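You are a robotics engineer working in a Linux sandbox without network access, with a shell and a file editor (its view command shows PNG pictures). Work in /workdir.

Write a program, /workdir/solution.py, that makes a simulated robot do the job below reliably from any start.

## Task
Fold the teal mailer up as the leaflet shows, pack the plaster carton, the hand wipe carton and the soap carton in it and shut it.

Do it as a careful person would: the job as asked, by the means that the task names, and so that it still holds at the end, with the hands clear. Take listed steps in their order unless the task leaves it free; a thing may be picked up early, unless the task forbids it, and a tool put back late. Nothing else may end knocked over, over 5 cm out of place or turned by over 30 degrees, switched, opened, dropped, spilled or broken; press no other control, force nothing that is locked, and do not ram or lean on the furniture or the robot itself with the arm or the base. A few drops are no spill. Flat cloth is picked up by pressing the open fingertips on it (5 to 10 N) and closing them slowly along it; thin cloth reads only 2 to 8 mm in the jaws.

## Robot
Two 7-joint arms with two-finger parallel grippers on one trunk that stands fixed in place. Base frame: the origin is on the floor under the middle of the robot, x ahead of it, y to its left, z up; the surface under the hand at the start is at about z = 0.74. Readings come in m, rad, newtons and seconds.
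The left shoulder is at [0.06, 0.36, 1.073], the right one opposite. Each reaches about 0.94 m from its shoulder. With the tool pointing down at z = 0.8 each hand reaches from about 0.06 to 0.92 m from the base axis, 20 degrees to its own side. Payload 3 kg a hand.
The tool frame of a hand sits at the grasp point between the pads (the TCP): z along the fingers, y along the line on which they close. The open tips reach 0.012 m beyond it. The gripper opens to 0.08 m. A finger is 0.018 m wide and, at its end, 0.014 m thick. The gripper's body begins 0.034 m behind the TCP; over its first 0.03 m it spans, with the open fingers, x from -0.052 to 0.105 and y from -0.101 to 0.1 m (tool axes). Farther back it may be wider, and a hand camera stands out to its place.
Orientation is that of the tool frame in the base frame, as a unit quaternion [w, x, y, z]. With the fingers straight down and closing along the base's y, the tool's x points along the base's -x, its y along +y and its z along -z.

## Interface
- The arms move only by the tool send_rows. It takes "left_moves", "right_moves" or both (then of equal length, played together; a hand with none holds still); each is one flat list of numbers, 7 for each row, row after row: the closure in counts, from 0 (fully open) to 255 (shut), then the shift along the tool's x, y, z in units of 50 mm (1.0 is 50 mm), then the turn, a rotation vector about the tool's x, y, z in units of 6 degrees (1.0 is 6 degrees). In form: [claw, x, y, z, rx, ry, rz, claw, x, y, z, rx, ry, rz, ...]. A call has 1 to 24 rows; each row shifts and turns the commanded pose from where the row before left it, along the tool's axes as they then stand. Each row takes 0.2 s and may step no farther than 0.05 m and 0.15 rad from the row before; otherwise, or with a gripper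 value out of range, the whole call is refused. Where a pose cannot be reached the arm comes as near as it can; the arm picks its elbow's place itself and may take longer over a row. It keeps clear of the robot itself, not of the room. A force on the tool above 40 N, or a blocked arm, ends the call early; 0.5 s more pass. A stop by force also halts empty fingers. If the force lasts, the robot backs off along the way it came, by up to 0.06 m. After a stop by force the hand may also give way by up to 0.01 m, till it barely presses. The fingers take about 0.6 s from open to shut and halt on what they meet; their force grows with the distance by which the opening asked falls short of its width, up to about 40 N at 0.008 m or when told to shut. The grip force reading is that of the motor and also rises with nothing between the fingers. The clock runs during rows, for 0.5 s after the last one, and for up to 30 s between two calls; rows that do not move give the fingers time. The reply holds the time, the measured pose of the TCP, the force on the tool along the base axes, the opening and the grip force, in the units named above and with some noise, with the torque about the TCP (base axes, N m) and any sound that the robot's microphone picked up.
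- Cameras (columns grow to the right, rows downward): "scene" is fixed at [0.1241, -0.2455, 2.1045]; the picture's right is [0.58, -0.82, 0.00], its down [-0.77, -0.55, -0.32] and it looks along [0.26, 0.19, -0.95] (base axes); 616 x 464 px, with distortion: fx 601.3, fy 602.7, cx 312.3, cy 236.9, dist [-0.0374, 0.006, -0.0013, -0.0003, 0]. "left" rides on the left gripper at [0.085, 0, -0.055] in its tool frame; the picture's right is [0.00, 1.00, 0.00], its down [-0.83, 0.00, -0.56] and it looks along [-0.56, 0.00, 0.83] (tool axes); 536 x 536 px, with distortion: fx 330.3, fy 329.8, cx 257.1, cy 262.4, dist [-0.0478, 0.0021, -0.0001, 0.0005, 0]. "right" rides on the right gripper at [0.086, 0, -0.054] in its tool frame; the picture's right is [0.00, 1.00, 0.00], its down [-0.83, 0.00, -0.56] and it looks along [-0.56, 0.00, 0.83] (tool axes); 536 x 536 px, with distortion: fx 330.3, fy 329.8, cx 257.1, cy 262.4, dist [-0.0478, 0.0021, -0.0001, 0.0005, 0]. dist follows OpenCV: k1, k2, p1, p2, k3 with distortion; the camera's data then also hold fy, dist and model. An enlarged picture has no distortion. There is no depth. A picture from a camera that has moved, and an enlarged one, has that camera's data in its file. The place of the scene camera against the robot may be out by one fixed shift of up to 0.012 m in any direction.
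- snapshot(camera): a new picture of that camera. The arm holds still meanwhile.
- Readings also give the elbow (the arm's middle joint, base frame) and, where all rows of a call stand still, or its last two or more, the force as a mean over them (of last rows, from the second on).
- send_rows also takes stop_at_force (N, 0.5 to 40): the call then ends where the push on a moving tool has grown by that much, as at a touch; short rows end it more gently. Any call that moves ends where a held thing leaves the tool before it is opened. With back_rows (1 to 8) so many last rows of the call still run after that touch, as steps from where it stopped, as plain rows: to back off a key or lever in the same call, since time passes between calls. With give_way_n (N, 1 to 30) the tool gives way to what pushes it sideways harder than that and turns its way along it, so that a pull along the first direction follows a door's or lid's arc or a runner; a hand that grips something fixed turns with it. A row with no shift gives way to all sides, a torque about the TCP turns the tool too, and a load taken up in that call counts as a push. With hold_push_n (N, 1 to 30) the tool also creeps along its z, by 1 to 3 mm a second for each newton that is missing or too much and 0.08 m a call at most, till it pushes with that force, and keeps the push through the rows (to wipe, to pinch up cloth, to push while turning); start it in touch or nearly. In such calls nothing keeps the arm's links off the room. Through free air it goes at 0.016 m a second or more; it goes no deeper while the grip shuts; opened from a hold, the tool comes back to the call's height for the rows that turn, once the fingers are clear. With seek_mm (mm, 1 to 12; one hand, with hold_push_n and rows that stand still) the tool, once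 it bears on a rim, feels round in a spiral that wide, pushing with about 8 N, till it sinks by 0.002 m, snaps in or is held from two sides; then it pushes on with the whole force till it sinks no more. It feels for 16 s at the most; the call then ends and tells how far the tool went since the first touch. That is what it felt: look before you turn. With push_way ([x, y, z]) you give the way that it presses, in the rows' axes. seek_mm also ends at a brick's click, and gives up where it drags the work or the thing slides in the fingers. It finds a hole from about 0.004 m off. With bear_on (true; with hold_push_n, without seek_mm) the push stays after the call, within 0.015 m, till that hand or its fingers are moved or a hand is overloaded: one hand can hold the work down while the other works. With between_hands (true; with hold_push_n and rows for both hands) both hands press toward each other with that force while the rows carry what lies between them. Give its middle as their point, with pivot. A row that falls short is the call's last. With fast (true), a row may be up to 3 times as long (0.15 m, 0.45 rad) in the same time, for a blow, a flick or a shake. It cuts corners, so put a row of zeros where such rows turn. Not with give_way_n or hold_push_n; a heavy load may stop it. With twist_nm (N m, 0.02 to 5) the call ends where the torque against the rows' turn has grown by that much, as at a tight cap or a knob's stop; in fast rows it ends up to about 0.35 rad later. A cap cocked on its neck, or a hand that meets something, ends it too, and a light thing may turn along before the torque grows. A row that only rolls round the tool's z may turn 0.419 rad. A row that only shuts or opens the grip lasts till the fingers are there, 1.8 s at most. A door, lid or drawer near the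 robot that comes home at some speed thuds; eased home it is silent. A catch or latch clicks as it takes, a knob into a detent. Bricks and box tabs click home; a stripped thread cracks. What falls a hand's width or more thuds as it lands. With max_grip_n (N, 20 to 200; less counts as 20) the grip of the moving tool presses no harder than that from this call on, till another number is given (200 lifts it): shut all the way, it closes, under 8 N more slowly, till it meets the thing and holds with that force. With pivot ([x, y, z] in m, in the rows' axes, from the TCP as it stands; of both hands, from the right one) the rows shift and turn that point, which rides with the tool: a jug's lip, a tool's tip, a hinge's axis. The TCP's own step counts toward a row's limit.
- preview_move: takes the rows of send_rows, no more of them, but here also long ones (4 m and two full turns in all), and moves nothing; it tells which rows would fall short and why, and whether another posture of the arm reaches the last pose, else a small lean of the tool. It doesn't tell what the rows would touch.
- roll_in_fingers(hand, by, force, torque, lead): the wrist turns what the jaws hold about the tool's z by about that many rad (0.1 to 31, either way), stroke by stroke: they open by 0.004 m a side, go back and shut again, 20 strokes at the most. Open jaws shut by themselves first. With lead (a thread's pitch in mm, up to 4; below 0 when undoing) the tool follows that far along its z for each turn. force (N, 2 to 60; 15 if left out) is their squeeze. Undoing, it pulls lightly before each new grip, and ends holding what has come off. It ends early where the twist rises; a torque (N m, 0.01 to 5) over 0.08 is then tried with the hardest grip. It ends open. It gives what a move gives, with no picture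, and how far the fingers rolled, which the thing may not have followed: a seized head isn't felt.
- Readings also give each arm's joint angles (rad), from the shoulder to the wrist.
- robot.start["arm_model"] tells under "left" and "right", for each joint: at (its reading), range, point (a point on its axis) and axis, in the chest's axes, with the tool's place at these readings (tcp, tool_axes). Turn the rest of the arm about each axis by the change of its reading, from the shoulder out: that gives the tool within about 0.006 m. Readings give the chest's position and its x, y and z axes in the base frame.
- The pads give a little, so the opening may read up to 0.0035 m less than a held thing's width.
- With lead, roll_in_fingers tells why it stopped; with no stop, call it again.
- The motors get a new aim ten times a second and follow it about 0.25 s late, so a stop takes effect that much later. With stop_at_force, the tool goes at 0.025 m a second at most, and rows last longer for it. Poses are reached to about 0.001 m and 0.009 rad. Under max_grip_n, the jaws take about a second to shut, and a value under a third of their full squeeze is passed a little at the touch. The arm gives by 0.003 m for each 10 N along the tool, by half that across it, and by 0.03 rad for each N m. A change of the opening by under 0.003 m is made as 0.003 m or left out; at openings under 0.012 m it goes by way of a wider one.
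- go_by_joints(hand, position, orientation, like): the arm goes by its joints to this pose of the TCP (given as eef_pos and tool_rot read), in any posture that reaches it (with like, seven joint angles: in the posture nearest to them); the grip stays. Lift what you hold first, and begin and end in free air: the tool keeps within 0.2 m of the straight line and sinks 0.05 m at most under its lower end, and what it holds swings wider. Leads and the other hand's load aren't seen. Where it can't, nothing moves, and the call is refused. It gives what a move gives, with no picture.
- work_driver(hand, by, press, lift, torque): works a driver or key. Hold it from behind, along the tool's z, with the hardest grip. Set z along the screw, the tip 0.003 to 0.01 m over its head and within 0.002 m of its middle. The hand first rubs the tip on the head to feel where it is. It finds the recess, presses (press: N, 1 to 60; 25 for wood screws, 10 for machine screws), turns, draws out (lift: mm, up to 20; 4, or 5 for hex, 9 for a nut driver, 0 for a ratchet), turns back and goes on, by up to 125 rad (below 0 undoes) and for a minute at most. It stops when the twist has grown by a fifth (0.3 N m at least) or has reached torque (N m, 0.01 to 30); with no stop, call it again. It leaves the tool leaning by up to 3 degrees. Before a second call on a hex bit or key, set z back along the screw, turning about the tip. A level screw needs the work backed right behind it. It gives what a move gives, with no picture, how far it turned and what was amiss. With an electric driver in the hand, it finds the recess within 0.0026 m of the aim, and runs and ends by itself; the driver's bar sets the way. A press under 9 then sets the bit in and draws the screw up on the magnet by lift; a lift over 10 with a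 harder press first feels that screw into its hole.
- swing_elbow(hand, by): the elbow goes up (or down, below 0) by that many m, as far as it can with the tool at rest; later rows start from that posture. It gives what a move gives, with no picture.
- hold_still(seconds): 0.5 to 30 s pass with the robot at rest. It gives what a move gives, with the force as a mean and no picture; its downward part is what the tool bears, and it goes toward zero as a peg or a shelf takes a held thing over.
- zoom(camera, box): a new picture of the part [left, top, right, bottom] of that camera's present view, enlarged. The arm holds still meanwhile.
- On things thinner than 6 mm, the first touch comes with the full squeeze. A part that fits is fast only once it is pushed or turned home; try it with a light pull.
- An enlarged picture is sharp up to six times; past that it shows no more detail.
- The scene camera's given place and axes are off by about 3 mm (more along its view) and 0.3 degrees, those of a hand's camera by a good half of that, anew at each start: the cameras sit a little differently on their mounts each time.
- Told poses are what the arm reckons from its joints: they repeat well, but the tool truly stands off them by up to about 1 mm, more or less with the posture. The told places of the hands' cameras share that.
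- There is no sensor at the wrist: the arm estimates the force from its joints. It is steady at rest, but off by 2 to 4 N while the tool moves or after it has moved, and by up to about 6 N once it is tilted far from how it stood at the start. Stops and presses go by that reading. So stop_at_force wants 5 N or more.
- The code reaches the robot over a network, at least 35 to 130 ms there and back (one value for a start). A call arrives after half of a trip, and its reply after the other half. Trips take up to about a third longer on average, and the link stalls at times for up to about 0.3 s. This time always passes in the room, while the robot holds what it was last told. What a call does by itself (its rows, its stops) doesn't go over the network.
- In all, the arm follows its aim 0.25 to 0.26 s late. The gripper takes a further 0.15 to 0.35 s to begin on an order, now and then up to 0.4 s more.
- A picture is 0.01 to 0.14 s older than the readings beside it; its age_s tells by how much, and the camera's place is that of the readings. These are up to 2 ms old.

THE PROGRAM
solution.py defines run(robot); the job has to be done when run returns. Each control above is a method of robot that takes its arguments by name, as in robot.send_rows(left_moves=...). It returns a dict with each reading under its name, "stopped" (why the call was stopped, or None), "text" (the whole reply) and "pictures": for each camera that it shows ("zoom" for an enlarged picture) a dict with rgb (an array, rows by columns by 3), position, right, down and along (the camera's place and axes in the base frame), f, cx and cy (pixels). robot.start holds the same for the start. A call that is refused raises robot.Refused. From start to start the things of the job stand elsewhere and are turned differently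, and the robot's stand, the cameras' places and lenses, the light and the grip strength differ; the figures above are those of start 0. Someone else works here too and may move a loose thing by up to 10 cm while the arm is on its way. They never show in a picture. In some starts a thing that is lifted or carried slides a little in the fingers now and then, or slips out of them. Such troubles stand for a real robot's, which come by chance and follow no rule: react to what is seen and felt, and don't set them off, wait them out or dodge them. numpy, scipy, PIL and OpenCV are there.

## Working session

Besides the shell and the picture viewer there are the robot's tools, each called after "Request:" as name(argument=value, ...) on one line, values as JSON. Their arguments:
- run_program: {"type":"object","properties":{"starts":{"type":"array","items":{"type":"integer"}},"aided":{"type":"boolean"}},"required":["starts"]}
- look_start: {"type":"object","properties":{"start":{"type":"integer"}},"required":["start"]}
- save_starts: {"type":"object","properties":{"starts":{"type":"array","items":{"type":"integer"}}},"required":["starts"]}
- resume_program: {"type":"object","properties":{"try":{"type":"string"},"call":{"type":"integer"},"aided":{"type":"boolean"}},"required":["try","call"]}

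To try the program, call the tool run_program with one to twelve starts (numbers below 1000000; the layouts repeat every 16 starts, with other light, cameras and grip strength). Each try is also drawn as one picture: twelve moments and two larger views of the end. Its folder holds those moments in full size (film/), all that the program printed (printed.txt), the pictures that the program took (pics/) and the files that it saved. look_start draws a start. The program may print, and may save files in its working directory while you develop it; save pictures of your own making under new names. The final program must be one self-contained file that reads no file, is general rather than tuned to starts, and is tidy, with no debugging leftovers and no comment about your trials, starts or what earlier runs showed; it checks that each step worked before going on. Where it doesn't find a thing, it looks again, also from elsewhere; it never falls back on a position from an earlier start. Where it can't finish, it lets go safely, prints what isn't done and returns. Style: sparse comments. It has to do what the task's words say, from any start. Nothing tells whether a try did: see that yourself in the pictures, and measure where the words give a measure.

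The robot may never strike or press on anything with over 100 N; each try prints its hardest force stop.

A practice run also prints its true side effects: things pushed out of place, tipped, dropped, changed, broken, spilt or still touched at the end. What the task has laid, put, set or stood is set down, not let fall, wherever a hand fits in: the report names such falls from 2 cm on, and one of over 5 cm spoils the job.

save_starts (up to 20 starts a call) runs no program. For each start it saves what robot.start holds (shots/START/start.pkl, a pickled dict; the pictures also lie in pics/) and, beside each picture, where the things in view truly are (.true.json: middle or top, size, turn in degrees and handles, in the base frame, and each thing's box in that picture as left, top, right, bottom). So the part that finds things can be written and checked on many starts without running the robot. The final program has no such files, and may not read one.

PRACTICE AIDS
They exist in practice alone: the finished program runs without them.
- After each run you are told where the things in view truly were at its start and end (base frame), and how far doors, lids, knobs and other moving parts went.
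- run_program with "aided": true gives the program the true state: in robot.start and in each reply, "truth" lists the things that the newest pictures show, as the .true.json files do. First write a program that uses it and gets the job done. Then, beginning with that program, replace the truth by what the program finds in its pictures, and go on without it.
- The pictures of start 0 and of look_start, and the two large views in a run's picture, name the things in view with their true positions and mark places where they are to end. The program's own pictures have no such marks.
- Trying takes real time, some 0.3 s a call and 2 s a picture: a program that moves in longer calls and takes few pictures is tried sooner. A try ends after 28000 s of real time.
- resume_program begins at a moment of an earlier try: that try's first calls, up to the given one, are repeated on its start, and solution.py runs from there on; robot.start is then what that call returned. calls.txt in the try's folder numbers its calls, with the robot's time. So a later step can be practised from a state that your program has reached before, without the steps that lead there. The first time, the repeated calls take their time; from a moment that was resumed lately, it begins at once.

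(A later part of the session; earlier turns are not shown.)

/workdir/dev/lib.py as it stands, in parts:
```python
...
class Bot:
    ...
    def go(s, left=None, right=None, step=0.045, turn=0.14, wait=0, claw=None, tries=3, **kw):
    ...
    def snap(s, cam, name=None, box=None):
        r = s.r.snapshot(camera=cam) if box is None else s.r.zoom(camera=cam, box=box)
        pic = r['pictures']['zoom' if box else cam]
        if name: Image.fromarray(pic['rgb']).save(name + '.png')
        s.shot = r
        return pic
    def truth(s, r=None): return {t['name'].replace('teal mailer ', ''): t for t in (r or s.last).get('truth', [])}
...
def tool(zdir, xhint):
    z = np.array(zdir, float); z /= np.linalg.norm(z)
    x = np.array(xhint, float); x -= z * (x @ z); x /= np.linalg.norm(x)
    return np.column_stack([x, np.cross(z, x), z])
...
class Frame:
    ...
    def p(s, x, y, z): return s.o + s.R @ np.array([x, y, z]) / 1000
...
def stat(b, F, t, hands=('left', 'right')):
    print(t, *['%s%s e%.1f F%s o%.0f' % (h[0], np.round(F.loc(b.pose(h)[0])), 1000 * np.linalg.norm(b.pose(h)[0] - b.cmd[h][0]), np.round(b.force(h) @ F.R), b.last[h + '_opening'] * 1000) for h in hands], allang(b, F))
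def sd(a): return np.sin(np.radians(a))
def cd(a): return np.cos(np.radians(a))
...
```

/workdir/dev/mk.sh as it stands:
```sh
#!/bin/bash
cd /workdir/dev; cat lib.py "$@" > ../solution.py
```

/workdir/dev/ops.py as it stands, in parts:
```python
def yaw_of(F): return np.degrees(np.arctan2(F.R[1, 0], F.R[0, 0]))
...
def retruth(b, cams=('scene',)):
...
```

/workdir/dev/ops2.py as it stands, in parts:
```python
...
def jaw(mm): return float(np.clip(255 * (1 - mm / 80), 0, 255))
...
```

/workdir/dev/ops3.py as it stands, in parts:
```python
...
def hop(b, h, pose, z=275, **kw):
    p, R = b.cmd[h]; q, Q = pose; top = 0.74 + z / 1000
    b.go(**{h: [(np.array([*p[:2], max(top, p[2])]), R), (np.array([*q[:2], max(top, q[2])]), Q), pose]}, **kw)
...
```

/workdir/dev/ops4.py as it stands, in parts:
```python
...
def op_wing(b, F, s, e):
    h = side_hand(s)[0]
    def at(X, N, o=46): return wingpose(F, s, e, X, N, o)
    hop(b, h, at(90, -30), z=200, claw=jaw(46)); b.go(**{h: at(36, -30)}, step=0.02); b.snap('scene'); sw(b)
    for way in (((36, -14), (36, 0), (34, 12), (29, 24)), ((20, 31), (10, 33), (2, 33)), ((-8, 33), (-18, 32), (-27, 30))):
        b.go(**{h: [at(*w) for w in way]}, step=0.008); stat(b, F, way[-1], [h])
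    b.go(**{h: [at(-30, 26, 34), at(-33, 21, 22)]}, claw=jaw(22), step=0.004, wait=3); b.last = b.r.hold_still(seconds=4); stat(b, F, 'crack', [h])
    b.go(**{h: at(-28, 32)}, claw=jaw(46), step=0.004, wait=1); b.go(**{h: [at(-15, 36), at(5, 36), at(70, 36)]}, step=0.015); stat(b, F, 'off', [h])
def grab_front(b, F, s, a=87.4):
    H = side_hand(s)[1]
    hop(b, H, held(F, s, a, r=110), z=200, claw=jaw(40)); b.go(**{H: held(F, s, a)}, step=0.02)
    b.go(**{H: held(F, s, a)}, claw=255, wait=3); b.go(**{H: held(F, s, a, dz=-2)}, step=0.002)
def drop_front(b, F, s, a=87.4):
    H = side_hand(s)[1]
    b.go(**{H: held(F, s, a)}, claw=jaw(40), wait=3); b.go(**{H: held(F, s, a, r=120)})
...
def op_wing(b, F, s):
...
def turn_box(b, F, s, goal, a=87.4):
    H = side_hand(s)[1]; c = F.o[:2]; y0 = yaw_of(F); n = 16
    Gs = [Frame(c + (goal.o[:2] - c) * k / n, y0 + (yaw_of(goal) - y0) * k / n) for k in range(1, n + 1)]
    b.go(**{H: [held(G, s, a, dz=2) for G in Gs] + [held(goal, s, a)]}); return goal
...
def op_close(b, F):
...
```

```bash
cd /workdir; cat dev/ops.py dev/ops2.py dev/ops3.py dev/e19.py
```

```text
def yaw_of(F): return np.degrees(np.arctan2(F.R[1, 0], F.R[0, 0]))
PIV = {'left outer wall': (-100.7, 0), 'right outer wall': (100.7, 0), 'front wall': (0, -59), 'back wall': (0, 59)}
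FLAT = {'left wall top': ((-158.7, 0), 'left outer wall'), 'right wall top': ((158.7, 0), 'right outer wall'), 'left inner wall': ((-165.6, 0), 'left outer wall'), 'right inner wall': ((165.6, 0), 'right outer wall'), 'lid': ((0, 117), 'back wall'), 'tuck flap': ((0, 231.6), 'back wall')}
def retruth(b, cams=('scene',)):
    T = {}
    for c in cams: b.snap(c); T.update(b.truth(b.shot))
    A = [(0, 0)]; B = [T['teal mailer']['centre'][:2]]
    for n, v in PIV.items():
        if n in T: A.append(v); B.append(T[n]['pivot'][:2])
    for n, (v, par) in FLAT.items():
        if n in T and T[n]['pivot'][2] < 0.7435: A.append(v); B.append(T[n]['pivot'][:2])
    A = np.array(A) / 1000; B = np.array(B); a = A - A.mean(0); c = B - B.mean(0)
    yaw = np.degrees(np.arctan2((a[:, 0] * c[:, 1] - a[:, 1] * c[:, 0]).sum(), (a * c).sum())) if len(A) > 2 else T['teal mailer']['yaw']
    return Frame(B.mean(0) - rz(yaw)[:2, :2] @ A.mean(0), yaw)
def op_cage(b, F, goal, gyaw):
    def at(s, G, gap, z): return G.at(s * (153 + 14 + gap), -s * (61 + 9 + gap), z, xh=(0, -s, 0))
    b.go(left=at(-1, F, 7, 80), right=at(1, F, 7, 80), claw=255)
    b.go(left=at(-1, F, 7, 20), right=at(1, F, 7, 20))
    b.go(left=[at(-1, F, 7, 13), at(-1, F, 1.5, 13)], right=[at(1, F, 7, 13), at(1, F, 1.5, 13)], step=0.002)
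    c = F.o[:2]; y0 = yaw_of(F); n = 20
    Gs = [Frame(c + (np.array(goal) - c) * k / n, y0 + (gyaw - y0) * k / n) for k in range(1, n + 1)]
    b.go(left=[at(-1, G, 1.5, 13) for G in Gs], right=[at(1, G, 1.5, 13) for G in Gs]); G = Gs[-1]; stat(b, G, 'moved')
    b.go(left=[at(-1, G, 6, 14), at(-1, G, 6, 120)], right=[at(1, G, 6, 14), at(1, G, 6, 120)])
def sub(F, x, y, turn): return Frame(F.p(x, y, 0), yaw_of(F) + turn)
def lift(b, h, G, L, F, pen=4.8, tops=(36, 62)):
    """G: origin on the hinge, -y outward."""
    b.go(**{h: [G.at(0, -L - 17, 60), G.at(0, -L - 16, 16)]})
    b.go(**{h: G.at(0, -L - 13, 12.9)}, step=0.002)
    b.go(**{h: G.at(0, -L - 5.5, 12.9)}, step=0.0008); stat(b, F, 'touch')
    G = sub(G, 0, G.loc(b.pose(h)[0])[1] + 9 + L, 0)
    def arc(a): return G.at(0, -9 - (L - pen) * cd(a), 12.9 + (L - pen) * sd(a))
    for top in tops:
        b.go(**{h: arc(0)}, step=0.0008); stat(b, F, 'load')
        b.go(**{h: [arc(a) for a in np.linspace(0, top, 13)[1:]]}); stat(b, F, top)
        if top != tops[-1]:
            b.go(**{h: [G.at(0, -L - 14, 12.9 + L * sd(top)), G.at(0, -L - 14, 16)]}, step=0.02)
            b.go(**{h: G.at(0, -L - 10.5, 12.9)}, step=0.002); stat(b, F, 'off')
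    return G
def pu(G, a, r=45, l=None):
    l = np.clip(a - 70, 0, 30) if l is None else l
    z = np.array([0, sd(l), -cd(l)]); f = np.array([0, cd(l), sd(l)])
    c = np.array([0, -r * cd(a) - 1.5 * sd(a), 1.5 + r * sd(a) - 1.5 * cd(a)])
    return G.at(*(c - 12 * z - 9 * f), zdir=z)
def ease(b, h, dz=0.006):
    p, R = b.cmd[h]; b.go(**{h: (p + [0, 0, dz], R)}, step=0.002)
def op_front(b, F):
    H = dict(zdir=(0, -0.36, -1), xh=(0, 1, 0))
    b.go(right=F.at(28, -150, 120), claw=255); b.go(left=F.at(18, 8, 120, **H), claw=255)
    hold(b, 'left', F, 18, 8, n=32, **H); b.snap('scene')
    G = lift(b, 'right', sub(F, 28, -59, 0), 58, F)
    ease(b, 'left', 0.003)
    b.go(right=[pu(G, t) for t in range(70, 136, 5)], wait=2); stat(b, F, 135)
    b.r.hold_still(seconds=6)
    b.go(right=[pu(G, t) for t in range(130, 69, -10)] + [G.at(0, -60, 48)], step=0.02); stat(b, F, 'off')
    b.go(left=F.at(18, 8, 130, **H), right=G.at(0, -60, 130))
def op_tuck(b, F):
    H = dict(zdir=(0, 0.36, -1), xh=(0, -1, 0))
    b.go(left=F.at(0, 305, 130, xh=(0, 1, 0))); b.go(right=F.at(0, 165, 130, **H))
    hold(b, 'right', F, 0, 165, n=32, **H); b.snap('scene')
    G = lift(b, 'left', sub(F, 0, 231.6, 180), 52, F)
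    ease(b, 'right', 0.003)
    b.go(left=[pu(G, t, 40) for t in range(70, 126, 5)]); stat(b, F, 125)
    b.go(left=[pu(G, t, 40) for t in range(120, 69, -10)] + [G.at(0, -60, 48)], step=0.02); stat(b, F, 'off')
    b.go(right=F.at(0, 165, 130, **H), left=G.at(0, -60, 130))
BASE = tool((0, 0, -1), (0, -1, 0))
def corner(G, pt, R, toward=(0, 0, -1), o=0):
    """Pose with the fingertip corner that reaches farthest along toward at pt."""
    s = np.sign(np.array(toward) @ R + 1e-9)
    return G.p(*(np.array(pt, float) - R @ (s * [9, 14 + o / 2, 0] + [0, 0, 12.3]))), G.R @ R
def press(b, h, F, x, y, R, n=21, top=3):
    b.go(**{h: [corner(F, (x, y, 100), R), corner(F, (x, y, top + 4), R)]}); f0 = b.force(h)[2]; z = top - n / 2.8
    b.go(**{h: corner(F, (x, y, z), R)}, step=0.002)
    for _ in range(2):
        miss = n - (b.force(h)[2] - f0)
        if miss < 2.5: break
        z -= miss / 2.6; b.go(**{h: corner(F, (x, y, z), R)}, step=0.002)
def edge(G, y, z, l=0):
    """Pose whose leading lower finger corner is at (0, y, z) of G, leaning l away from +y."""
    R = rz(-4) @ ry(-2) @ rx(l - 2) @ BASE
    return G.p(*(np.array([0, y, z]) - R @ [-9, 14, 12.3])), G.R @ R
def felt(b, h, G): p, R = b.pose(h); return G.loc(p + R @ np.array([-9, 14, 12.3]) / 1000)
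def tabletouch(b, h, G, y):
    b.go(**{h: [edge(G, y - 3, 50), edge(G, y, 4)]})
    b.go(**{h: edge(G, y, -1.5)}, step=0.002); return felt(b, h, G)[2]
def onface(G, a, r, l): return edge(G, -r * cd(a) - 1.5 * sd(a), 1.5 + r * sd(a) - 1.5 * cd(a), l)
def load(b, h, G, L, z0, pen):
    """Push on the flap's edge until the arm gives by pen; returns the hinge frame as felt."""
    y = -L + pen + 1
    for _ in range(3):
        b.go(**{h: edge(G, y, z0)}, step=0.002)
        got = felt(b, h, G)[1]
        if y - got > pen - 1: break
        y = got + pen + 1
    return sub(G, 0, got + L, 0)
def crease(b, h, G, L, F, z0, pen=6.5, top=30):
    G = load(b, h, G, L, z0, pen); stat(b, F, 'load')
    def arc(a, p=pen): return edge(G, -(L - p) * cd(a), z0 + (L - p) * sd(a))
    b.go(**{h: [arc(a) for a in np.linspace(0, top, 9)[1:]]}); stat(b, F, top)
    b.go(**{h: [arc(a, p) for a, p in zip(np.linspace(top, 0.4 * top - 3, 6), [pen] * 3 + [3, 0, -4])] + [edge(G, -L - 5, z0 + 3)]}); stat(b, F, 'off')
    return G
def scoop(b, h, G, L, F, z0, pen=5, lean=28):
    b.go(**{h: [edge(G, -L - 4, z0 + 0.3), edge(G, -L + pen, z0 + 0.3)]}, step=0.002); stat(b, F, 'load')
    A = [0, 4, 8, 12, 16, 22, 30, 40, 50, 60]
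    r = np.interp(A, [0, 16, 40], [L - pen, L - pen, L - 13]); l = np.interp(A, [0, 16], [0, lean])
    b.go(**{h: [edge(G, -r[i] * cd(a), z0 + 0.3 + r[i] * sd(a), l[i]) for i, a in enumerate(A)][1:]}); stat(b, F, 'scoop')
def over(b, h, G, L, F, top, lean=28):
    r = L - 13
    def at(a): return onface(G, a, r, np.interp(a, [70, 120], [lean, 32]))
    b.go(**{h: [at(a) for a in list(range(70, top - 10, 10)) + [top - 10, top - 6, top - 3, top]]}); stat(b, F, top)
    b.go(**{h: [at(a) for a in range(top - 10, 55, -12)] + [edge(G, -45, 45, lean)]}); stat(b, F, 'off')
def up(b, **hz):
    b.go(**{h: (np.array([*b.cmd[h][0][:2], 0.74 + z / 1000]), b.cmd[h][1]) for h, z in hz.items()})
HOLD = rz(8) @ ry(5) @ rx(-31) @ rz(180) @ BASE
def raise_flap(b, F, holder, pusher, G, L, back, top, extra=None):
    b.go(**{pusher: edge(G, -L - 30, 110)}, claw=255); b.go(**{holder: corner(G, (0, back, 110), HOLD)}, claw=255)
    z0 = tabletouch(b, pusher, G, -L - 5); print(z0)
    press(b, holder, G, 0, back, HOLD); b.snap('scene')
    G = crease(b, pusher, G, L, F, z0)
    scoop(b, pusher, G, L, F, z0); ease(b, holder, 0.003)
    over(b, pusher, G, L, F, top)
    if extra: extra(G)
    up(b, left=130, right=130)

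def jaw(mm): return float(np.clip(255 * (1 - mm / 80), 0, 255))
UPRIGHT = rz(6) @ ry(3) @ rx(-3) @ BASE
def op_back(b, F):
    def grip(a, r=36):
        d = 65 + a * 45 / 95; u = np.array([0, cd(d), sd(d)])
        return F.at(*(np.array([-65, 59 + 172.3 * cd(a), 1.5 + 172.3 * sd(a)]) + r * u), zdir=-u, xh=(-1, 0, 0))
    b.go(right=corner(F, (70, -26, 110), UPRIGHT), claw=255); b.go(left=grip(0, 110), claw=jaw(36))
    press(b, 'right', F, 70, -26, UPRIGHT, n=15); b.snap('scene')
    b.go(left=grip(0), step=0.02); b.go(left=grip(0), claw=255, wait=3); stat(b, F, 'grip')
    for top in (30, 60, 95):
        b.go(left=[grip(a) for a in np.linspace(top - 30, top, 7)[1:]]); stat(b, F, top)
    b.go(left=[grip(a) for a in np.linspace(95, 50, 7)[1:]]); stat(b, F, 'back')
    b.go(left=grip(50), claw=jaw(50), wait=3); b.go(left=grip(50, 110)); stat(b, F, 'let go')
def op_zpush(b, F, top=138):
    G = sub(F, 60, 59, 180)
    b.go(left=edge(G, -200, 230, 38), claw=255); b.go(left=[edge(G, -200, 45, 38), edge(G, -120, 45, 38)]); stat(b, F, 'behind')
    b.go(left=edge(G, -8, 45, 40), step=0.015); stat(b, F, 'up')
    def at(a): return onface(G, a, 45, 42)
    for t in (110, 125, top):
        b.go(left=[at(a) for a in np.linspace(t - 14, t, 4)]); stat(b, F, t)
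    b.go(left=[at(a) for a in range(top - 10, 80, -12)] + [edge(G, -160, 45, 38)], step=0.02); stat(b, F, 'off')
def now(b, n, d=0): return b.truth().get(n, {'now': d})['now']
def push(G, L, a, l=28, s=12):
    """Finger leaning l behind a flap of length L that stands at a."""
    r = L if a < 90 - l else L - s
    y, z = -r * cd(a) - 1.5 * sd(a), 1.5 + r * sd(a) - 1.5 * cd(a)
    if a < 90 - l: y, z = y + s * sd(l), z - s * cd(l)
    return edge(G, y, max(z, 1.5 + 18 * sd(l)), l)
def fold(b, h, G, L, F, a0, top, dwell=0):
    def at(a): return push(G, L, a, np.interp(a, [70, 120], [28, 32]))
    b.go(**{h: [at(a) for a in [*np.arange(a0, top - 10, 9), top - 10, top - 6, top - 3, top]]}); stat(b, F, top)
    if dwell: b.last = b.r.hold_still(seconds=dwell); stat(b, F, 'dwell')
    b.go(**{h: [at(a) for a in range(top - 10, 50, -12)] + [edge(G, -45, 45, 28)]}); stat(b, F, 'off')
def op_tuck(b, F):
    G = sub(F, 0, 231.6, 180); L = 52
    b.go(left=edge(G, -L - 30, 110), right=corner(G, (0, 56, 110), HOLD), claw=255)
    z0 = tabletouch(b, 'left', G, -L - 5)
    press(b, 'right', G, 0, 56, HOLD, n=19); b.snap('scene')
    G = crease(b, 'left', G, L, F, z0)
    scoop(b, 'left', G, L, F, z0); ease(b, 'right', 0.002)
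    fold(b, 'left', G, L, F, 68, 120)
    up(b, left=130, right=130)
def tuckgrip(F, y0, x, a, d, r=36):
    u = np.array([0, cd(d), sd(d)]); R = 231.3 - y0
    return F.at(*(np.array([x, y0 + R * cd(a), 1.5 + R * sd(a)]) + r * u), zdir=-u, xh=(-1, 0, 0))
def pull(b, F, y0, x, top, dtop, back):
    def grip(a, r=36): return tuckgrip(F, y0, x, a, 65 + a * (dtop - 65) / top, r)
    b.go(left=grip(0, 110), claw=jaw(36))
    b.go(left=grip(0), step=0.02); b.go(left=grip(0), claw=255, wait=3); stat(b, F, 'grip')
    b.go(left=[grip(a) for a in np.arange(0, top + 1, 5)[1:]]); stat(b, F, top)
    b.go(left=[grip(a) for a in np.arange(top, back - 1, -5)[1:]]); stat(b, F, 'back')
    b.go(left=grip(back), claw=jaw(50), wait=3); b.go(left=grip(back, 110)); stat(b, F, 'let go')
def op_front(b, F):
    R = rz(6) @ ry(3) @ rx(22) @ BASE
    press(b, 'right', F, 0, -88, R, n=15); b.snap('scene')
    pull(b, F, -59, 30, 60, 110, 15)
    b.go(right=corner(F, (0, -88, 3.5), R), step=0.002); b.go(right=corner(F, (0, -135, 60), R), step=0.015); b.snap('scene'); stat(b, F, 'free')
def op_front2(b, F):
    G = sub(F, 22, -59, 0)
    b.go(right=edge(G, -90, 60, 28)); b.go(left=corner(G, (0, 72, 110), HOLD), claw=255)
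    press(b, 'left', G, 0, 72, HOLD, n=16)
    b.go(right=[edge(G, -75, 11, 28), push(G, 58, 18)], step=0.015)
    fold(b, 'right', G, 58, F, 18, 148, 6)
    up(b, left=130, right=130)
def zpush(b, F, top=143):
    G = sub(F, -36, 59, 180)
    b.go(left=edge(G, -200, 230, 38), claw=255); b.go(left=[edge(G, -200, 45, 38), edge(G, -150, 45, 38)])
    b.go(left=edge(G, -12, 50, 40), step=0.008); stat(b, F, 'up')
    def at(a): return onface(G, a, 52, 42)
    for t in (110, 125, top):
        b.go(left=[at(a) for a in np.linspace(t - 12, t, 4)]); stat(b, F, t)
    b.last = b.r.hold_still(seconds=6); stat(b, F, 'dwell')
    b.go(left=[at(a) for a in range(top - 10, 80, -12)] + [edge(G, -160, 45, 38)], step=0.02); stat(b, F, 'off')
def op_back(b, F):
    b.go(left=tuckgrip(F, 59, 50, 0, 65, 130))
    press(b, 'right', F, -38, -26, UPRIGHT, n=16); b.snap('scene')
    pull(b, F, 59, 50, 85, 105, 45)
    zpush(b, F); up(b, left=250, right=130)
def wallgrip(F, x, a, r=42, lean=0, flip=1, dz=0):
    """Pinch on the front wall standing at a degrees; flip=1 puts the camera toward +x."""
    R = rx(90 - a) @ ry(lean) @ tool((0, 0, -1), (flip, 0, 0))
    return F.p(x, -59 - r * cd(a), 1.5 + r * sd(a) + dz), F.R @ R
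def carton(b, h, name, to, az=180):
    t = b.truth(b.shot)[name]; a = (t['yaw'] - az + 90) % 180 - 90 + az
    def at(p, z, a): return np.array([p[0], p[1], 0.74 + z / 1000]), tool((0, 0, -1), (cd(a), sd(a), 0))
    b.go(**{h: at(t['centre'], 90, a)}, claw=0); b.go(**{h: at(t['centre'], 17, a)}, step=0.025)
    b.go(**{h: at(t['centre'], 17, a)}, claw=255, wait=3)
    b.go(**{h: [at(t['centre'], 70, a), at(to, 70, az), at(to, 30, az)]}); b.go(**{h: at(to, 18, az)}, step=0.006)
    b.go(**{h: at(to, 18, az)}, claw=0, wait=3); b.go(**{h: at(to, 130, az)})

def fingerat(F, s, wall, a, th, R, r=36, h=34):
    """Closed finger touching the outer face of an ear (side s, wall -1 front / +1 back standing at a, ear at th)."""
    u = np.array([0, wall * cd(a), sd(a)]); n0 = np.array([0, -wall * sd(a), cd(a)]); ex = np.array([s, 0, 0])
    d = ex * cd(th) + n0 * sd(th); n = n0 * cd(th) - ex * sd(th); o = np.array([s * 97.3, wall * 59, 1.5])
    tip = o + u * h + d * r; z = R[:, 2]
    reach = 9 * abs(n @ R[:, 0]) + 15 * abs(n @ R[:, 1]) + max(0, -(n @ z) * (53 - h))
    return F.p(*(tip - n * (1.5 + reach) - 12.3 * z)), F.R @ R
def op_ear(b, F, s, wall, R, a, top=138):
    h = 'right' if s > 0 else 'left'
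    def at(th, dz=0):
        p, Q = fingerat(F, s, wall, a, th, R); return p + [0, 0, dz / 1000], Q
    p, Q = at(-12); out = F.R @ [s * 0.045, 0, 0]
    b.go(**{h: [(p + out + [0, 0, 0.07], Q), (p + out, Q), (p, Q)]}, claw=255); stat(b, F, 'behind')
    b.go(**{h: [at(t) for t in np.linspace(0, 90, 7)]}); stat(b, F, 90)
    b.go(**{h: [at(t) for t in np.linspace(90, top, 6)[1:]]}); stat(b, F, top)
    b.go(**{h: [at(t) for t in np.linspace(top, 45, 7)[1:]] + [at(45, 70)]}); stat(b, F, 'off')

def side_hand(s): return ('right', 'left') if s > 0 else ('left', 'right')
def held(F, s, a=90, dz=0, r=40): return wallgrip(F, -s * 50, a, r, -s * 20, -s, dz)
def hop(b, h, pose, z=275, **kw):
    p, R = b.cmd[h]; q, Q = pose; top = 0.74 + z / 1000
    b.go(**{h: [(np.array([*p[:2], max(top, p[2])]), R), (np.array([*q[:2], max(top, q[2])]), Q), pose]}, **kw)
def take_front(b, F, s, goal=None):
    H = side_hand(s)[1]; a = now(b, 'front wall', 68)
    hop(b, H, held(F, s, a, r=110), claw=jaw(40)); b.go(**{H: held(F, s, a)}, step=0.02)
    b.go(**{H: held(F, s, a)}, claw=255, wait=3); b.snap('scene'); stat(b, F, 'grip')
    b.go(**{H: [held(F, s, t) for t in np.linspace(a, 90, 5)]})
    if goal:
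        c = F.o[:2]; y0 = yaw_of(F); n = 16
        Gs = [Frame(c + (goal.o[:2] - c) * k / n, y0 + (yaw_of(goal) - y0) * k / n) for k in range(1, n + 1)]
        b.go(**{H: [held(G, s, dz=2) for G in Gs]}); F = goal
    b.go(**{H: held(F, s, dz=-3)}, step=0.002); stat(b, F, 'held')
    return F
def leave_front(b, F, s):
    H = side_hand(s)[1]
    b.go(**{H: [held(F, s, a, -1) for a in (70, 78, 86, 93)]}, wait=5); b.go(**{H: held(F, s, 84)}); b.go(**{H: held(F, s, 84)}, claw=jaw(45), wait=3)
    b.go(**{H: held(F, s, 84, r=110)})
def op_ears(b, F, s):
    b.go(**{side_hand(s)[0]: F.at(s * 210, -70, 160)}, claw=255)
    op_ear(b, F, s, -1, ry(s * 18) @ BASE, 90)
    op_ear(b, F, s, 1, rx(22) @ ry(s * 20) @ BASE, now(b, 'back wall', 58) + 6)
    b.go(**{side_hand(s)[0]: F.at(s * 210, -70, 160)})
def lead(F, s, x, z, l=0, o=0):
    """Inner finger's leading edge x inside the outer wall's hinge, jaws across the wall."""
    R = ry(s * l) @ BASE
    return F.p(*(np.array([s * (100.7 - x), 0, z]) - ry(s * l) @ [-s * (o / 2 + 14), 0, -12.3])), F.R @ R
def op_side1(b, F, s):
    h, H = side_hand(s); G = sub(F, s * 100.7, -31 - 14 * s, s * 90); L = 125
    b.go(**{H: held(F, s, dz=42), h: [edge(G, -150, 110, 28), edge(G, -150, 20, 28)]}, claw=255); b.snap('scene'); stat(b, F, 'lifted')
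    b.go(**{h: [edge(G, -135, 10.5, 28), push(G, L, 9, s=15), push(G, L, 14, s=15)]}, step=0.008); stat(b, F, 'under')
    b.go(**{H: [held(F, s, a, z) for a, z in ((83, 30), (76, 20), (70, 12), (65, 6), (62, 2), (62, 0), (62, -2))]}); stat(b, F, 'down')
    for a0, a1 in ((14, 35), (35, 55), (55, 75), (75, 92)):
        b.go(**{h: [push(G, L - max(0, a - 14) * 0.2, a, s=15) for a in np.linspace(a0, a1, 5)]}); stat(b, F, a1, [h])
    b.go(**{h: [push(G, L - 12, a, s=15) for a in np.linspace(90, 36, 7)] + [edge(G, -125, 75, 28)]}); stat(b, F, 'off')
def op_side2(b, F, s):
    h, H = side_hand(s)
    def at(a): return lead(F, s, -123 * cd(a), 123 * sd(a) - 15, 20)
    b.go(**{h: [lead(F, s, -125, 90, 20), at(33)]})
    b.go(**{h: [at(a) for a in np.linspace(33, 88, 8)]}); stat(b, F, 'up')
    def roll(f, o): return lead(F, s, 3 + 49 * sd(f), 61 + 49 * cd(f), np.interp(f, [0, 45], [20, 0]), o)
    b.go(**{h: [roll(f, 0) for f in (10, 20, 30, 45)]}); stat(b, F, 45, [h])
    b.go(**{h: [roll(45, o) for o in (12, 24, 36, 46)]}, claw=jaw(46), wait=2)
    b.go(**{h: [roll(f, 46) for f in (55, 65, 75, 85)]}); stat(b, F, 85, [h])
    for z in (56, 44, 22):
        b.go(**{h: lead(F, s, 52, z, 0, 46)}, step=0.004, tries=0); stat(b, F, z, [h])
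        if b.last['stopped'] or b.force(h)[2] > 25: return
    for o in (34, 24, 16):
        b.go(**{h: lead(F, s, o + 14 - 2 - (o - 10) * 0.17, 22, 0, o)}, claw=jaw(o), wait=1); stat(b, F, o, [h])
    b.go(**{h: lead(F, s, 22.4, 22, 0, 10)}, claw=255, wait=3); stat(b, F, 'shut', [h])
    b.go(**{h: lead(F, s, 28.4, 22, 0, 22)}, claw=jaw(22), wait=3); stat(b, F, 'open', [h])
    b.go(**{h: lead(F, s, 28.4, 110, 0, 22)}); stat(b, F, 'away')
def tuckpose(F, x, y, z, d, lean, r=34):
    """Pinch on the tuck whose hinge is at y, z and which points d above the table."""
    R = rx(d - 90) @ ry(lean) @ tool((0, 0, -1), (np.sign(x), 0, 0))
    return F.p(x, y + r * cd(d), z + r * sd(d)), F.R @ R
def take_tuck(b, F, H, x, lean):
    B, Ld, T = now(b, 'back wall', 67), now(b, 'lid', -27), now(b, 'tuck flap', 33); print(B, Ld, T)
    def at(B, e, d, dz=0, r=34): return tuckpose(F, x, 59 + 58 * cd(B) + 114.6 * cd(e), 1.5 + 58 * sd(B) + 114.6 * sd(e) + dz, d, lean, r)
    hop(b, H, at(B, B + Ld, B + Ld + T, r=100), claw=jaw(60)); b.go(**{H: at(B, B + Ld, B + Ld + T)}, step=0.02)
    b.go(**{H: at(B, B + Ld, B + Ld + T)}, claw=255, wait=3); stat(b, F, 'tuck')
    A = np.linspace([B, B + Ld, B + Ld + T, 0], [92, 77, 103, 4], 9)
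    b.go(**{H: [at(*a) for a in A]}); f0 = b.force(H)[2]; dz = 4
    for _ in range(6):
        miss = 8 - (b.force(H)[2] - f0)
        if miss < 1.5: break
        dz -= miss / 2.6; b.go(**{H: at(92, 77, 103, dz)}, step=0.002)
    stat(b, F, 'pressed')
def run(robot):
    b = Bot(robot); F = retruth(b)
    carton(b, 'left', 'soap carton', (0.42, 0.33))
    op_cage(b, F, (0.51, -0.09), -20)
    op_tuck(b, retruth(b))
    op_front(b, retruth(b))
    op_back(b, retruth(b))
    op_turn(b, retruth(b), (0.50, -0.06), -90); b.snap('scene')
```

View /workdir/runs/062_start13/film.png

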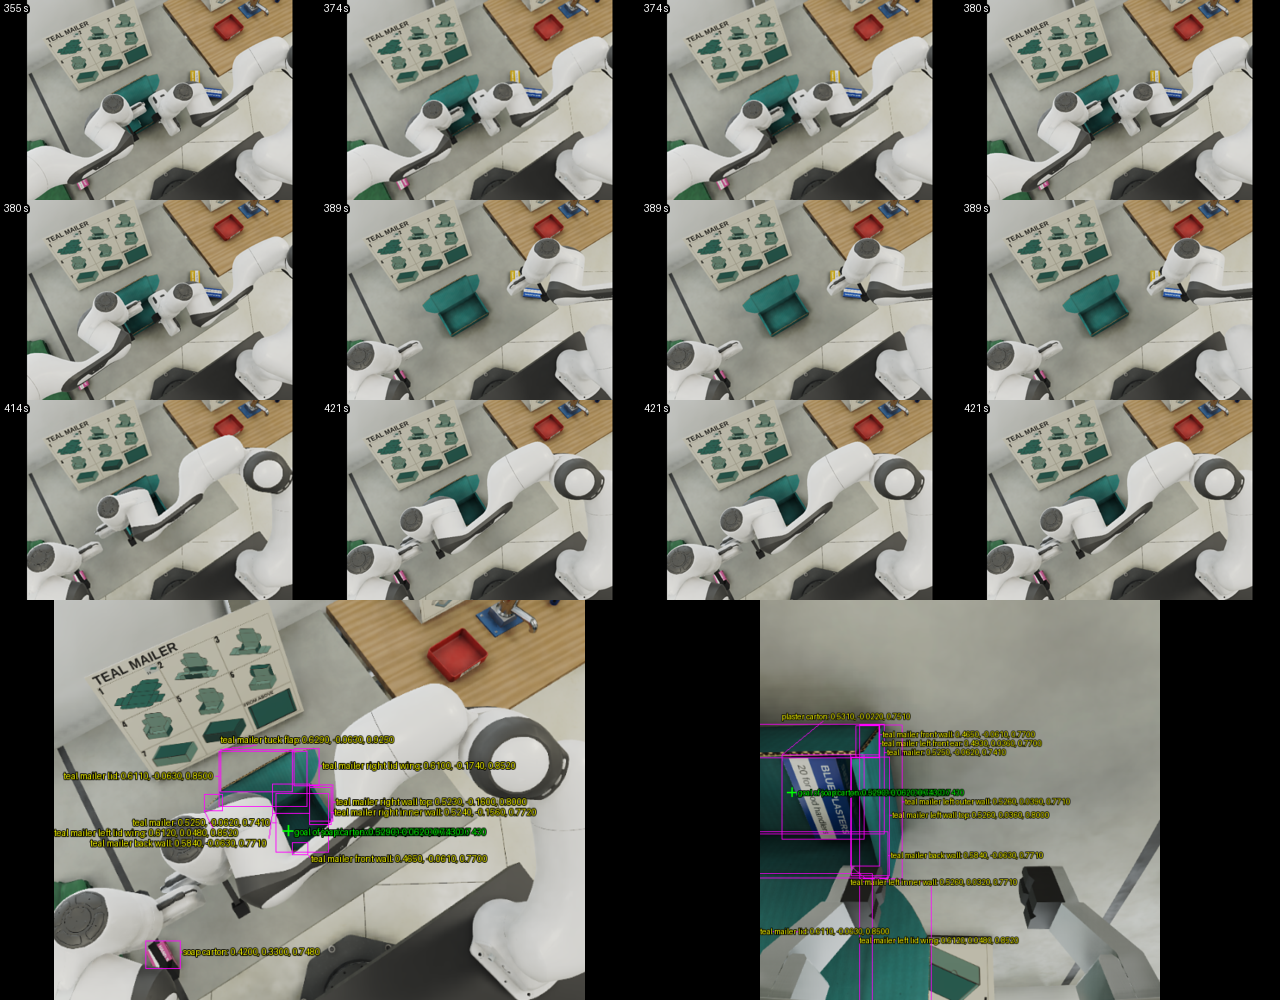

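```bash
cd /workdir; cat >> dev/ops4.py <<'EOF'
def pack(b, h, t, F, x, z):
    az = yaw_of(F) - 90; a = (t['yaw'] - az + 90) % 180 - 90 + az; to = F.p(x, 6, 0)
    def at(p, z, a): return np.array([p[0], p[1], 0.74 + z / 1000]), tool((0, 0, -1), (cd(a), sd(a), 0))
    hop(b, h, at(t['centre'], 70, a), z=150, claw=0); b.go(**{h: at(t['centre'], 16, a)}, step=0.025)
    b.go(**{h: at(t['centre'], 16, a)}, claw=255, wait=3); o = b.last[h + '_opening'] * 1000
    b.go(**{h: [at(t['centre'], 110, a), at(F.p(x, -20, 0), 110, az), at(to, 90, az), at(to, z + 12, az)]}); b.go(**{h: at(to, z, az)}, step=0.006); stat(b, F, 'down', [h])
    b.go(**{h: at(to, z, az)}, claw=jaw(o + 12), wait=3); b.go(**{h: [at(to, 90, az), at(F.p(x, -30, 0), 150, az)]}); stat(b, F, t['name'], [h])
EOF
cat > dev/e27.py <<'EOF'
def run(robot):
    b = Bot(robot); F = retruth(b); b.claw['right'] = 255
    hop(b, 'left', F.at(-400, -20, 250), z=200); drop_front(b, F, -1); hop(b, 'right', F.at(400, -120, 250), z=200); F = retruth(b); T = b.truth(b.shot)
    C = {'plaster carton': dict(name='plaster', centre=[0.44, -0.409], yaw=51), 'hand wipe carton': dict(name='wipes', centre=[0.551, -0.38], yaw=-34), 'soap carton': dict(name='soap', centre=[0.42, 0.33], yaw=180)}
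    pack(b, 'right', C['plaster carton'], F, -40, 30); pack(b, 'right', C['hand wipe carton'], F, 40, 30); hop(b, 'right', F.at(400, -120, 250), z=200); pack(b, 'left', C['soap carton'], F, 0, 38)
    hop(b, 'left', F.at(-400, -20, 250), z=200)
    F = retruth(b); grab_front(b, F, -1); op_wing(b, F, -1); hop(b, 'left', F.at(-400, -20, 250), z=200)
    drop_front(b, F, -1); hop(b, 'right', F.at(400, -120, 250), z=200); F = retruth(b)
    grab_front(b, F, 1); op_wing(b, F, 1); hop(b, 'right', F.at(400, -120, 250), z=200)
    F = turn_box(b, F, 1, Frame((0.51, -0.03), -20)); drop_front(b, F, 1); hop(b, 'left', F.at(-100, 250, 275, xh=(-1, 0, 0))); b.snap('scene')
EOF
dev/mk.sh ops.py ops2.py ops3.py ops4.py e27.py
```

```text
(no output)
```

Request:
resume_program(try="061_start13", call=216, aided=true)

```text
start 13: the program ran to its end; ended at 523 s after 71 calls; force stops 0; side effects: none; picture: runs/063_start13/film.png
truly, at the start (base frame, m): teal mailer middle [0.502, -0.188, 0.741], turned -4.0 degrees; plaster carton middle [0.44, -0.409, 0.748], turned 51.0 degrees; teal mailer inside top [0.502, -0.184, 0.743], turned -4.0 degrees; hand wipe carton middle [0.551, -0.38, 0.748], turned -34.0 degrees; soap carton middle [0.475, 0.255, 0.748], turned -96.0 degrees; teal mailer front wall middle [0.496, -0.276, 0.741], turned to 0.0 degrees (shut 90.0, open 0.0); teal mailer tuck flap middle [0.519, 0.068, 0.741], turned to -0.0 degrees (shut 90.0, open 0.0); teal mailer left front ear middle [0.373, -0.267, 0.741], turned to -0.0 degrees (shut 90.0, open 0.0); teal mailer lid middle [0.513, -0.014, 0.741], turned to -0.0 degrees (shut 90.0, open 0.0); teal mailer left lid wing middle [0.403, -0.006, 0.741], turned to 0.0 degrees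 (shut 90.0, open 0.0); teal mailer right front ear middle [0.619, -0.283, 0.741], turned to -0.0 degrees (shut 90.0, open 0.0); teal mailer back wall middle [0.508, -0.1, 0.741], turned to -0.0 degrees (shut 90.0, open 0.0); teal mailer right lid wing middle [0.624, -0.02, 0.741], turned to 0.0 degrees (shut 90.0, open 0.0); teal mailer left back ear middle [0.384, -0.094, 0.741], turned to 0.0 degrees (shut 90.0, open 0.0); teal mailer left outer wall middle [0.372, -0.18, 0.741], turned to -0.0 degrees (shut 90.0, open 0.0); teal mailer left wall top middle [0.34, -0.178, 0.741], turned to -0.0 degrees (shut 90.0, open 0.0)
truly, at the end (base frame, m): teal mailer middle [0.507, -0.03, 0.741], turned -20.0 degrees; plaster carton middle [0.471, -0.01, 0.751], turned 70.0 degrees; teal mailer inside top [0.509, -0.026, 0.743], turned -20.0 degrees; hand wipe carton middle [0.546, -0.039, 0.751], turned 70.0 degrees; soap carton middle [0.508, -0.024, 0.768], turned -110.0 degrees; teal mailer tuck flap middle [0.526, 0.019, 0.934], turned to 42.6 degrees (shut 90.0, open 0.0); teal mailer left lid wing middle [0.431, 0.046, 0.86], turned to 66.4 degrees (shut 90.0, open 0.0); teal mailer lid middle [0.53, 0.03, 0.857], turned to -4.8 degrees (shut 90.0, open 0.0); teal mailer right lid wing middle [0.607, -0.021, 0.86], turned to 88.5 degrees (shut 90.0, open 0.0); teal mailer back wall middle [0.528, 0.026, 0.771], turned to 90.1 degrees (shut 90.0, open 0.0); teal mailer left wall top middle [0.416, 0.004, 0.8], turned to 86.6 degrees (shut 90.0, open 0.0); teal mailer left inner wall middle [0.419, 0.003, 0.771], turned to 92.7 degrees (shut 90.0, open 0.0); teal mailer left outer wall middle [0.413, 0.005, 0.771], turned to 89.5 degrees (shut 90.0, open 0.0);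 teal mailer left front ear middle [0.404, -0.027, 0.77], turned to 89.5 degrees (shut 90.0, open 0.0); teal mailer right wall top middle [0.599, -0.064, 0.8], turned to 81.8 degrees (shut 90.0, open 0.0); folded staff t-shirt middle [0.539, 0.538, 0.769], turned -89.0 degrees
truly, parts that move: teal mailer front wall turns from 90 (shut) to 0 (open) degrees: 0 at the start, 0 to 91.3 on the way, 89.1 at the end; teal mailer tuck flap turns from 90 (shut) to 0 (open) degrees: -0 at the start, -0 to 46.5 on the way, 42.6 at the end; teal mailer left front ear turns from 90 (shut) to 0 (open) degrees: -0 at the start, -0 to 89.5 on the way, 89.5 at the end; teal mailer lid turns from 90 (shut) to 0 (open) degrees: -0 at the start, -27.3 to 12.4 on the way, -4.8 at the end; teal mailer left lid wing turns from 90 (shut) to 0 (open) degrees: 0 at the start, 0 to 157.4 on the way, 66.4 at the end; teal mailer right front ear turns from 90 (shut) to 0 (open) degrees: -0 at the start, -0 to 89.5 on the way, 89.5 at the end; teal mailer back wall turns from 90 (shut) to 0 (open) degrees: -0 at the start, -0 to 91.3 on the way, 90.1 at the end; teal mailer right lid wing turns from 90 (shut) to 0 (open) degrees: 0 at the start, 0 to 151.9 on the way, 88.5 at the end
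down r[-40.   6.  29.] e1.4 F[-1.  1. -1.] o44 F=89 B=90 Lid=-27 lfe=90 lo=90 lt=87 li=92 ro=90 rt=82 ri=97 M[-0.  0.  1.] -0 t0
plaster r[-39. -29. 148.] e2.0 F[ 1. -1. -2.] o56 T=46 M[-1.  0.  1.] -0 t0
down r[40.  6. 28.] e1.7 F[-0. -1. -1.] o46 rfe=90 M[-1.  0.  1.] -0 t0
wipes r[ 40. -30. 148.] e2.1 F[-1.  2. -2.] o58  M[ 2. -1.  1.] -0 t0
down l[ 0.  5. 38.] e0.7 F[-0. -2.  1.] o44  M[ 2. -1.  1.] -0 t0
soap l[  0. -30. 150.] e0.3 F[-0.  0.  1.] o55  M[ 2. -1.  1.] -0 t0
(29, 26) l[-132.   58.  125.] e1.5 F[-3.  6.  1.] o46 F=91 B=91 Lid=12 lw=27 M[-1. -1.  6.] 1 t4
(2, 34) l[-105.   50.  126.] e1.3 F[-3.  2.  0.] o46 Lid=4 lw=86 M[-0.  1.  6.] -0 t4
(-27, 30) l[-75.  54. 126.] e0.7 F[-2.  2.  2.] o46 F=88 Lid=-2 lw=132 M[1. 2. 2.] -1 t0
crack l[-68.  53. 126.] e0.8 F[-1.  1.  2.] o19 lw=153 M[1. 1. 2.] -0 t0
off l[-172.   48.  126.] e0.7 F[2. 2. 1.] o46 lw=89 M[ 0. -0.  2.] -0 t0
(29, 26) r[132.  59. 125.] e1.3 F[ 4.  3. -4.] o45 Lid=5 rw=36 M[-1. -3.  4.] -1 t2
(2, 34) r[105.  51. 125.] e1.0 F[ 5.  3. -3.] o45 Lid=2 rw=84 M[-2. -1.  3.] 1 t2
(-27, 30) r[ 76.  54. 125.] e1.4 F[ 5.  1. -4.] o46 Lid=-2 T=43 rw=131 M[-4. -0.  2.] 1 t1
crack r[ 69.  53. 124.] e1.9 F[ 5.  2. -4.] o19 rw=152 M[-4. -0.  2.] 1 t0
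off r[172.  48. 125.] e1.2 F[ 3.  2. -5.] o46 lw=58 rw=89 M[-3. -1.  2.] 1 t0
```

```bash
cd /workdir; tail -2 runs/063_start13/calls.txt | cut -c1-150; cat > dev/e28.py <<'EOF'
def run(robot):
    b = Bot(robot); F = retruth(b); op_close(b, F)
EOF
dev/mk.sh ops.py ops2.py ops3.py ops4.py e28.py
```

```text
286 523.3 s send_rows
287 523.4 s snapshot
```

View /workdir/runs/063_start13/film.png

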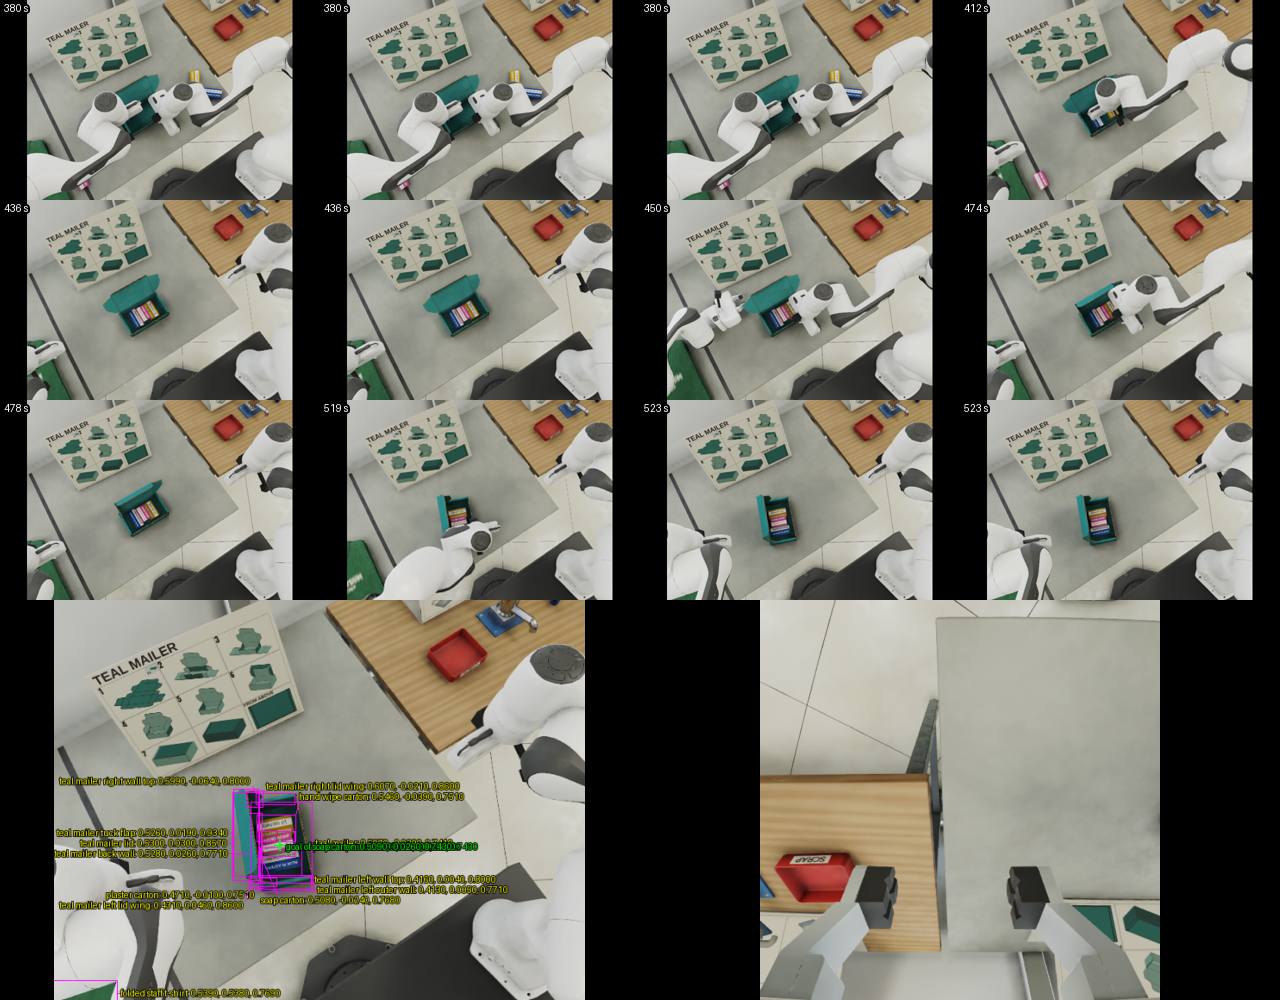

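Request:
resume_program(try="063_start13", call=287, aided=true)

```text
start 13: the program ran to its end; ended at 569 s after 21 calls; force stops 0; side effects: none; picture: runs/064_start13/film.png
truly, at the start (base frame, m): teal mailer middle [0.502, -0.188, 0.741], turned -4.0 degrees; plaster carton middle [0.44, -0.409, 0.748], turned 51.0 degrees; teal mailer inside top [0.502, -0.184, 0.743], turned -4.0 degrees; hand wipe carton middle [0.551, -0.38, 0.748], turned -34.0 degrees; soap carton middle [0.475, 0.255, 0.748], turned -96.0 degrees; teal mailer front wall middle [0.496, -0.276, 0.741], turned to 0.0 degrees (shut 90.0, open 0.0); teal mailer tuck flap middle [0.519, 0.068, 0.741], turned to -0.0 degrees (shut 90.0, open 0.0); teal mailer left front ear middle [0.373, -0.267, 0.741], turned to -0.0 degrees (shut 90.0, open 0.0); teal mailer lid middle [0.513, -0.014, 0.741], turned to -0.0 degrees (shut 90.0, open 0.0); teal mailer left lid wing middle [0.403, -0.006, 0.741], turned to 0.0 degrees (shut 90.0, open 0.0); teal mailer right front ear middle [0.619, -0.283, 0.741], turned to -0.0 degrees (shut 90.0, open 0.0); teal mailer back wall middle [0.508, -0.1, 0.741], turned to -0.0 degrees (shut 90.0, open 0.0); teal mailer right lid wing middle [0.624, -0.02, 0.741], turned to 0.0 degrees (shut 90.0, open 0.0); teal mailer left back ear middle [0.384, -0.094, 0.741], turned to 0.0 degrees (shut 90.0, open 0.0); teal mailer left outer wall middle [0.372, -0.18, 0.741], turned to -0.0 degrees (shut 90.0, open 0.0); teal mailer left wall top middle [0.34, -0.178, 0.741], turned to -0.0 degrees (shut 90.0, open 0.0)
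truly, at the end (base frame, m): teal mailer middle [0.474, -0.121, 0.741], turned -18.0 degrees; plaster carton middle [0.438, -0.1, 0.751], turned 72.0 degrees; teal mailer inside top [0.476, -0.117, 0.743], turned -18.0 degrees; hand wipe carton middle [0.515, -0.127, 0.751], turned 72.0 degrees; soap carton middle [0.476, -0.113, 0.768], turned -108.0 degrees; teal mailer tuck flap middle [0.481, -0.1, 0.922], turned to 65.0 degrees (shut 90.0, open 0.0); teal mailer lid middle [0.49, -0.072, 0.857], turned to 4.4 degrees (shut 90.0, open 0.0); teal mailer front wall middle [0.456, -0.177, 0.77], turned to 89.4 degrees (shut 90.0, open 0.0); teal mailer right lid wing middle [0.57, -0.12, 0.856], turned to 88.4 degrees (shut 90.0, open 0.0); teal mailer left lid wing middle [0.391, -0.06, 0.856], turned to 66.8 degrees (shut 90.0, open 0.0); teal mailer left wall top middle [0.381, -0.091, 0.799], turned to 94.5 degrees (shut 90.0, open 0.0); teal mailer right wall top middle [0.567, -0.151, 0.8], turned to 81.8 degrees (shut 90.0, open 0.0); teal mailer left front ear middle [0.371, -0.122, 0.769], turned to 89.5 degrees (shut 90.0, open 0.0); teal mailer left inner wall middle [0.385, -0.092, 0.77], turned to 84.8 degrees (shut 90.0, open 0.0); teal mailer left outer wall middle [0.378, -0.09, 0.771], turned to 89.6 degrees (shut 90.0, open 0.0); teal mailer right inner wall middle [0.564, -0.15, 0.772], turned to 97.5 degrees (shut 90.0, open 0.0)
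truly, parts that move: teal mailer front wall turns from 90 (shut) to 0 (open) degrees: 0 at the start, 0 to 91.3 on the way, 89.4 at the end; teal mailer tuck flap turns from 90 (shut) to 0 (open) degrees: -0 at the start, -0 to 128.9 on the way, 65 at the end; teal mailer left front ear turns from 90 (shut) to 0 (open) degrees: -0 at the start, -0 to 89.5 on the way, 89.5 at the end; teal mailer lid turns from 90 (shut) to 0 (open) degrees: -0 at the start, -27.3 to 28.9 on the way, 4.4 at the end; teal mailer left lid wing turns from 90 (shut) to 0 (open) degrees: 0 at the start, 0 to 157.4 on the way, 66.8 at the end; teal mailer right front ear turns from 90 (shut) to 0 (open) degrees: -0 at the start, -0 to 89.5 on the way, 89.5 at the end; teal mailer back wall turns from 90 (shut) to 0 (open) degrees: -0 at the start, -0 to 91.4 on the way, 91.3 at the end; teal mailer right lid wing turns from 90 (shut) to 0 (open) degrees: 0 at the start, 0 to 151.9 on the way, 88.4 at the end
  sw 0 [ 0.1  0.5  0.1  2.1  1.1  1.1 -0.9] 41 [-1.6  0.7  1.9  2.6 -0.9  1.  -0.2]
(100, 102) l[  0.  84. 127.] e0.5 F[3. 3. 0.] o70 B=90 Lid=8 T=43 lo=90 lt=87 li=93 ro=90 rt=82 ri=97 lw=66 rw=88 M[-0. -0.  1.] 0 t0
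(124, 82) l[ 1. 56. 97.] e2.6 F[2. 3. 7.] o70 Lid=26 lt=92 li=87 M[ 0. -4.  1.] 0 t0
140 l[ 3. 59. 81.] e10.8 F[ 2.  8. 23.] o71 Lid=29 lt=96 li=83 lw=64 M[ 0. -4.  2.] 0 t0
70 l[ 0. 54. 71.] e0.1 F[3. 1. 1.] o70 r[ 11. -71. 126.] e2.1 F[ 1. -0. -1.] o0 F=89 Lid=7 T=70 rfe=90 lw=66 M[  1. -38.   1.] 3 t0
108 l[ 0. 57. 72.] e2.5 F[3. 5. 2.] o70 r[ 11. -56. 111.] e1.8 F[ 0. -4.  0.] o0 Lid=0 T=97 lt=95 M[  2. -40.   1.] 3 t0
(152, 108, 29) l[ 2. 51. 72.] e4.4 F[1. 7. 6.] o70 r[ 11. -61.  95.] e2.5 F[ 1. -5.  1.] o0 Lid=8 T=112 M[  1. -44.   1.] 1 t0
(162, 99, 22) l[ 2. 49. 76.] e10.2 F[-3. 12. 15.] o70 r[ 12. -68.  82.] e1.9 F[ 1. -6. -1.] o0 Lid=16 T=129 M[  1. -45.   1.] 1 t0
left it l[ 0. 43. 68.] e0.7 F[2. 1. 1.] o70 r[   0. -200.  200.] e0.6 F[-1. -0. -2.] o0 Lid=6 T=65 M[ -0. -61.   1.] 1 t0
shut l[ 1. 34. 62.] e0.7 F[1. 2. 3.] o70 Lid=13 M[  0. -91.   1.] 2 t0
clear Lid=4 lfe=90 M[  0. -97.   1.] 2 t0
later  M[  0. -97.   1.] 2 t0
```

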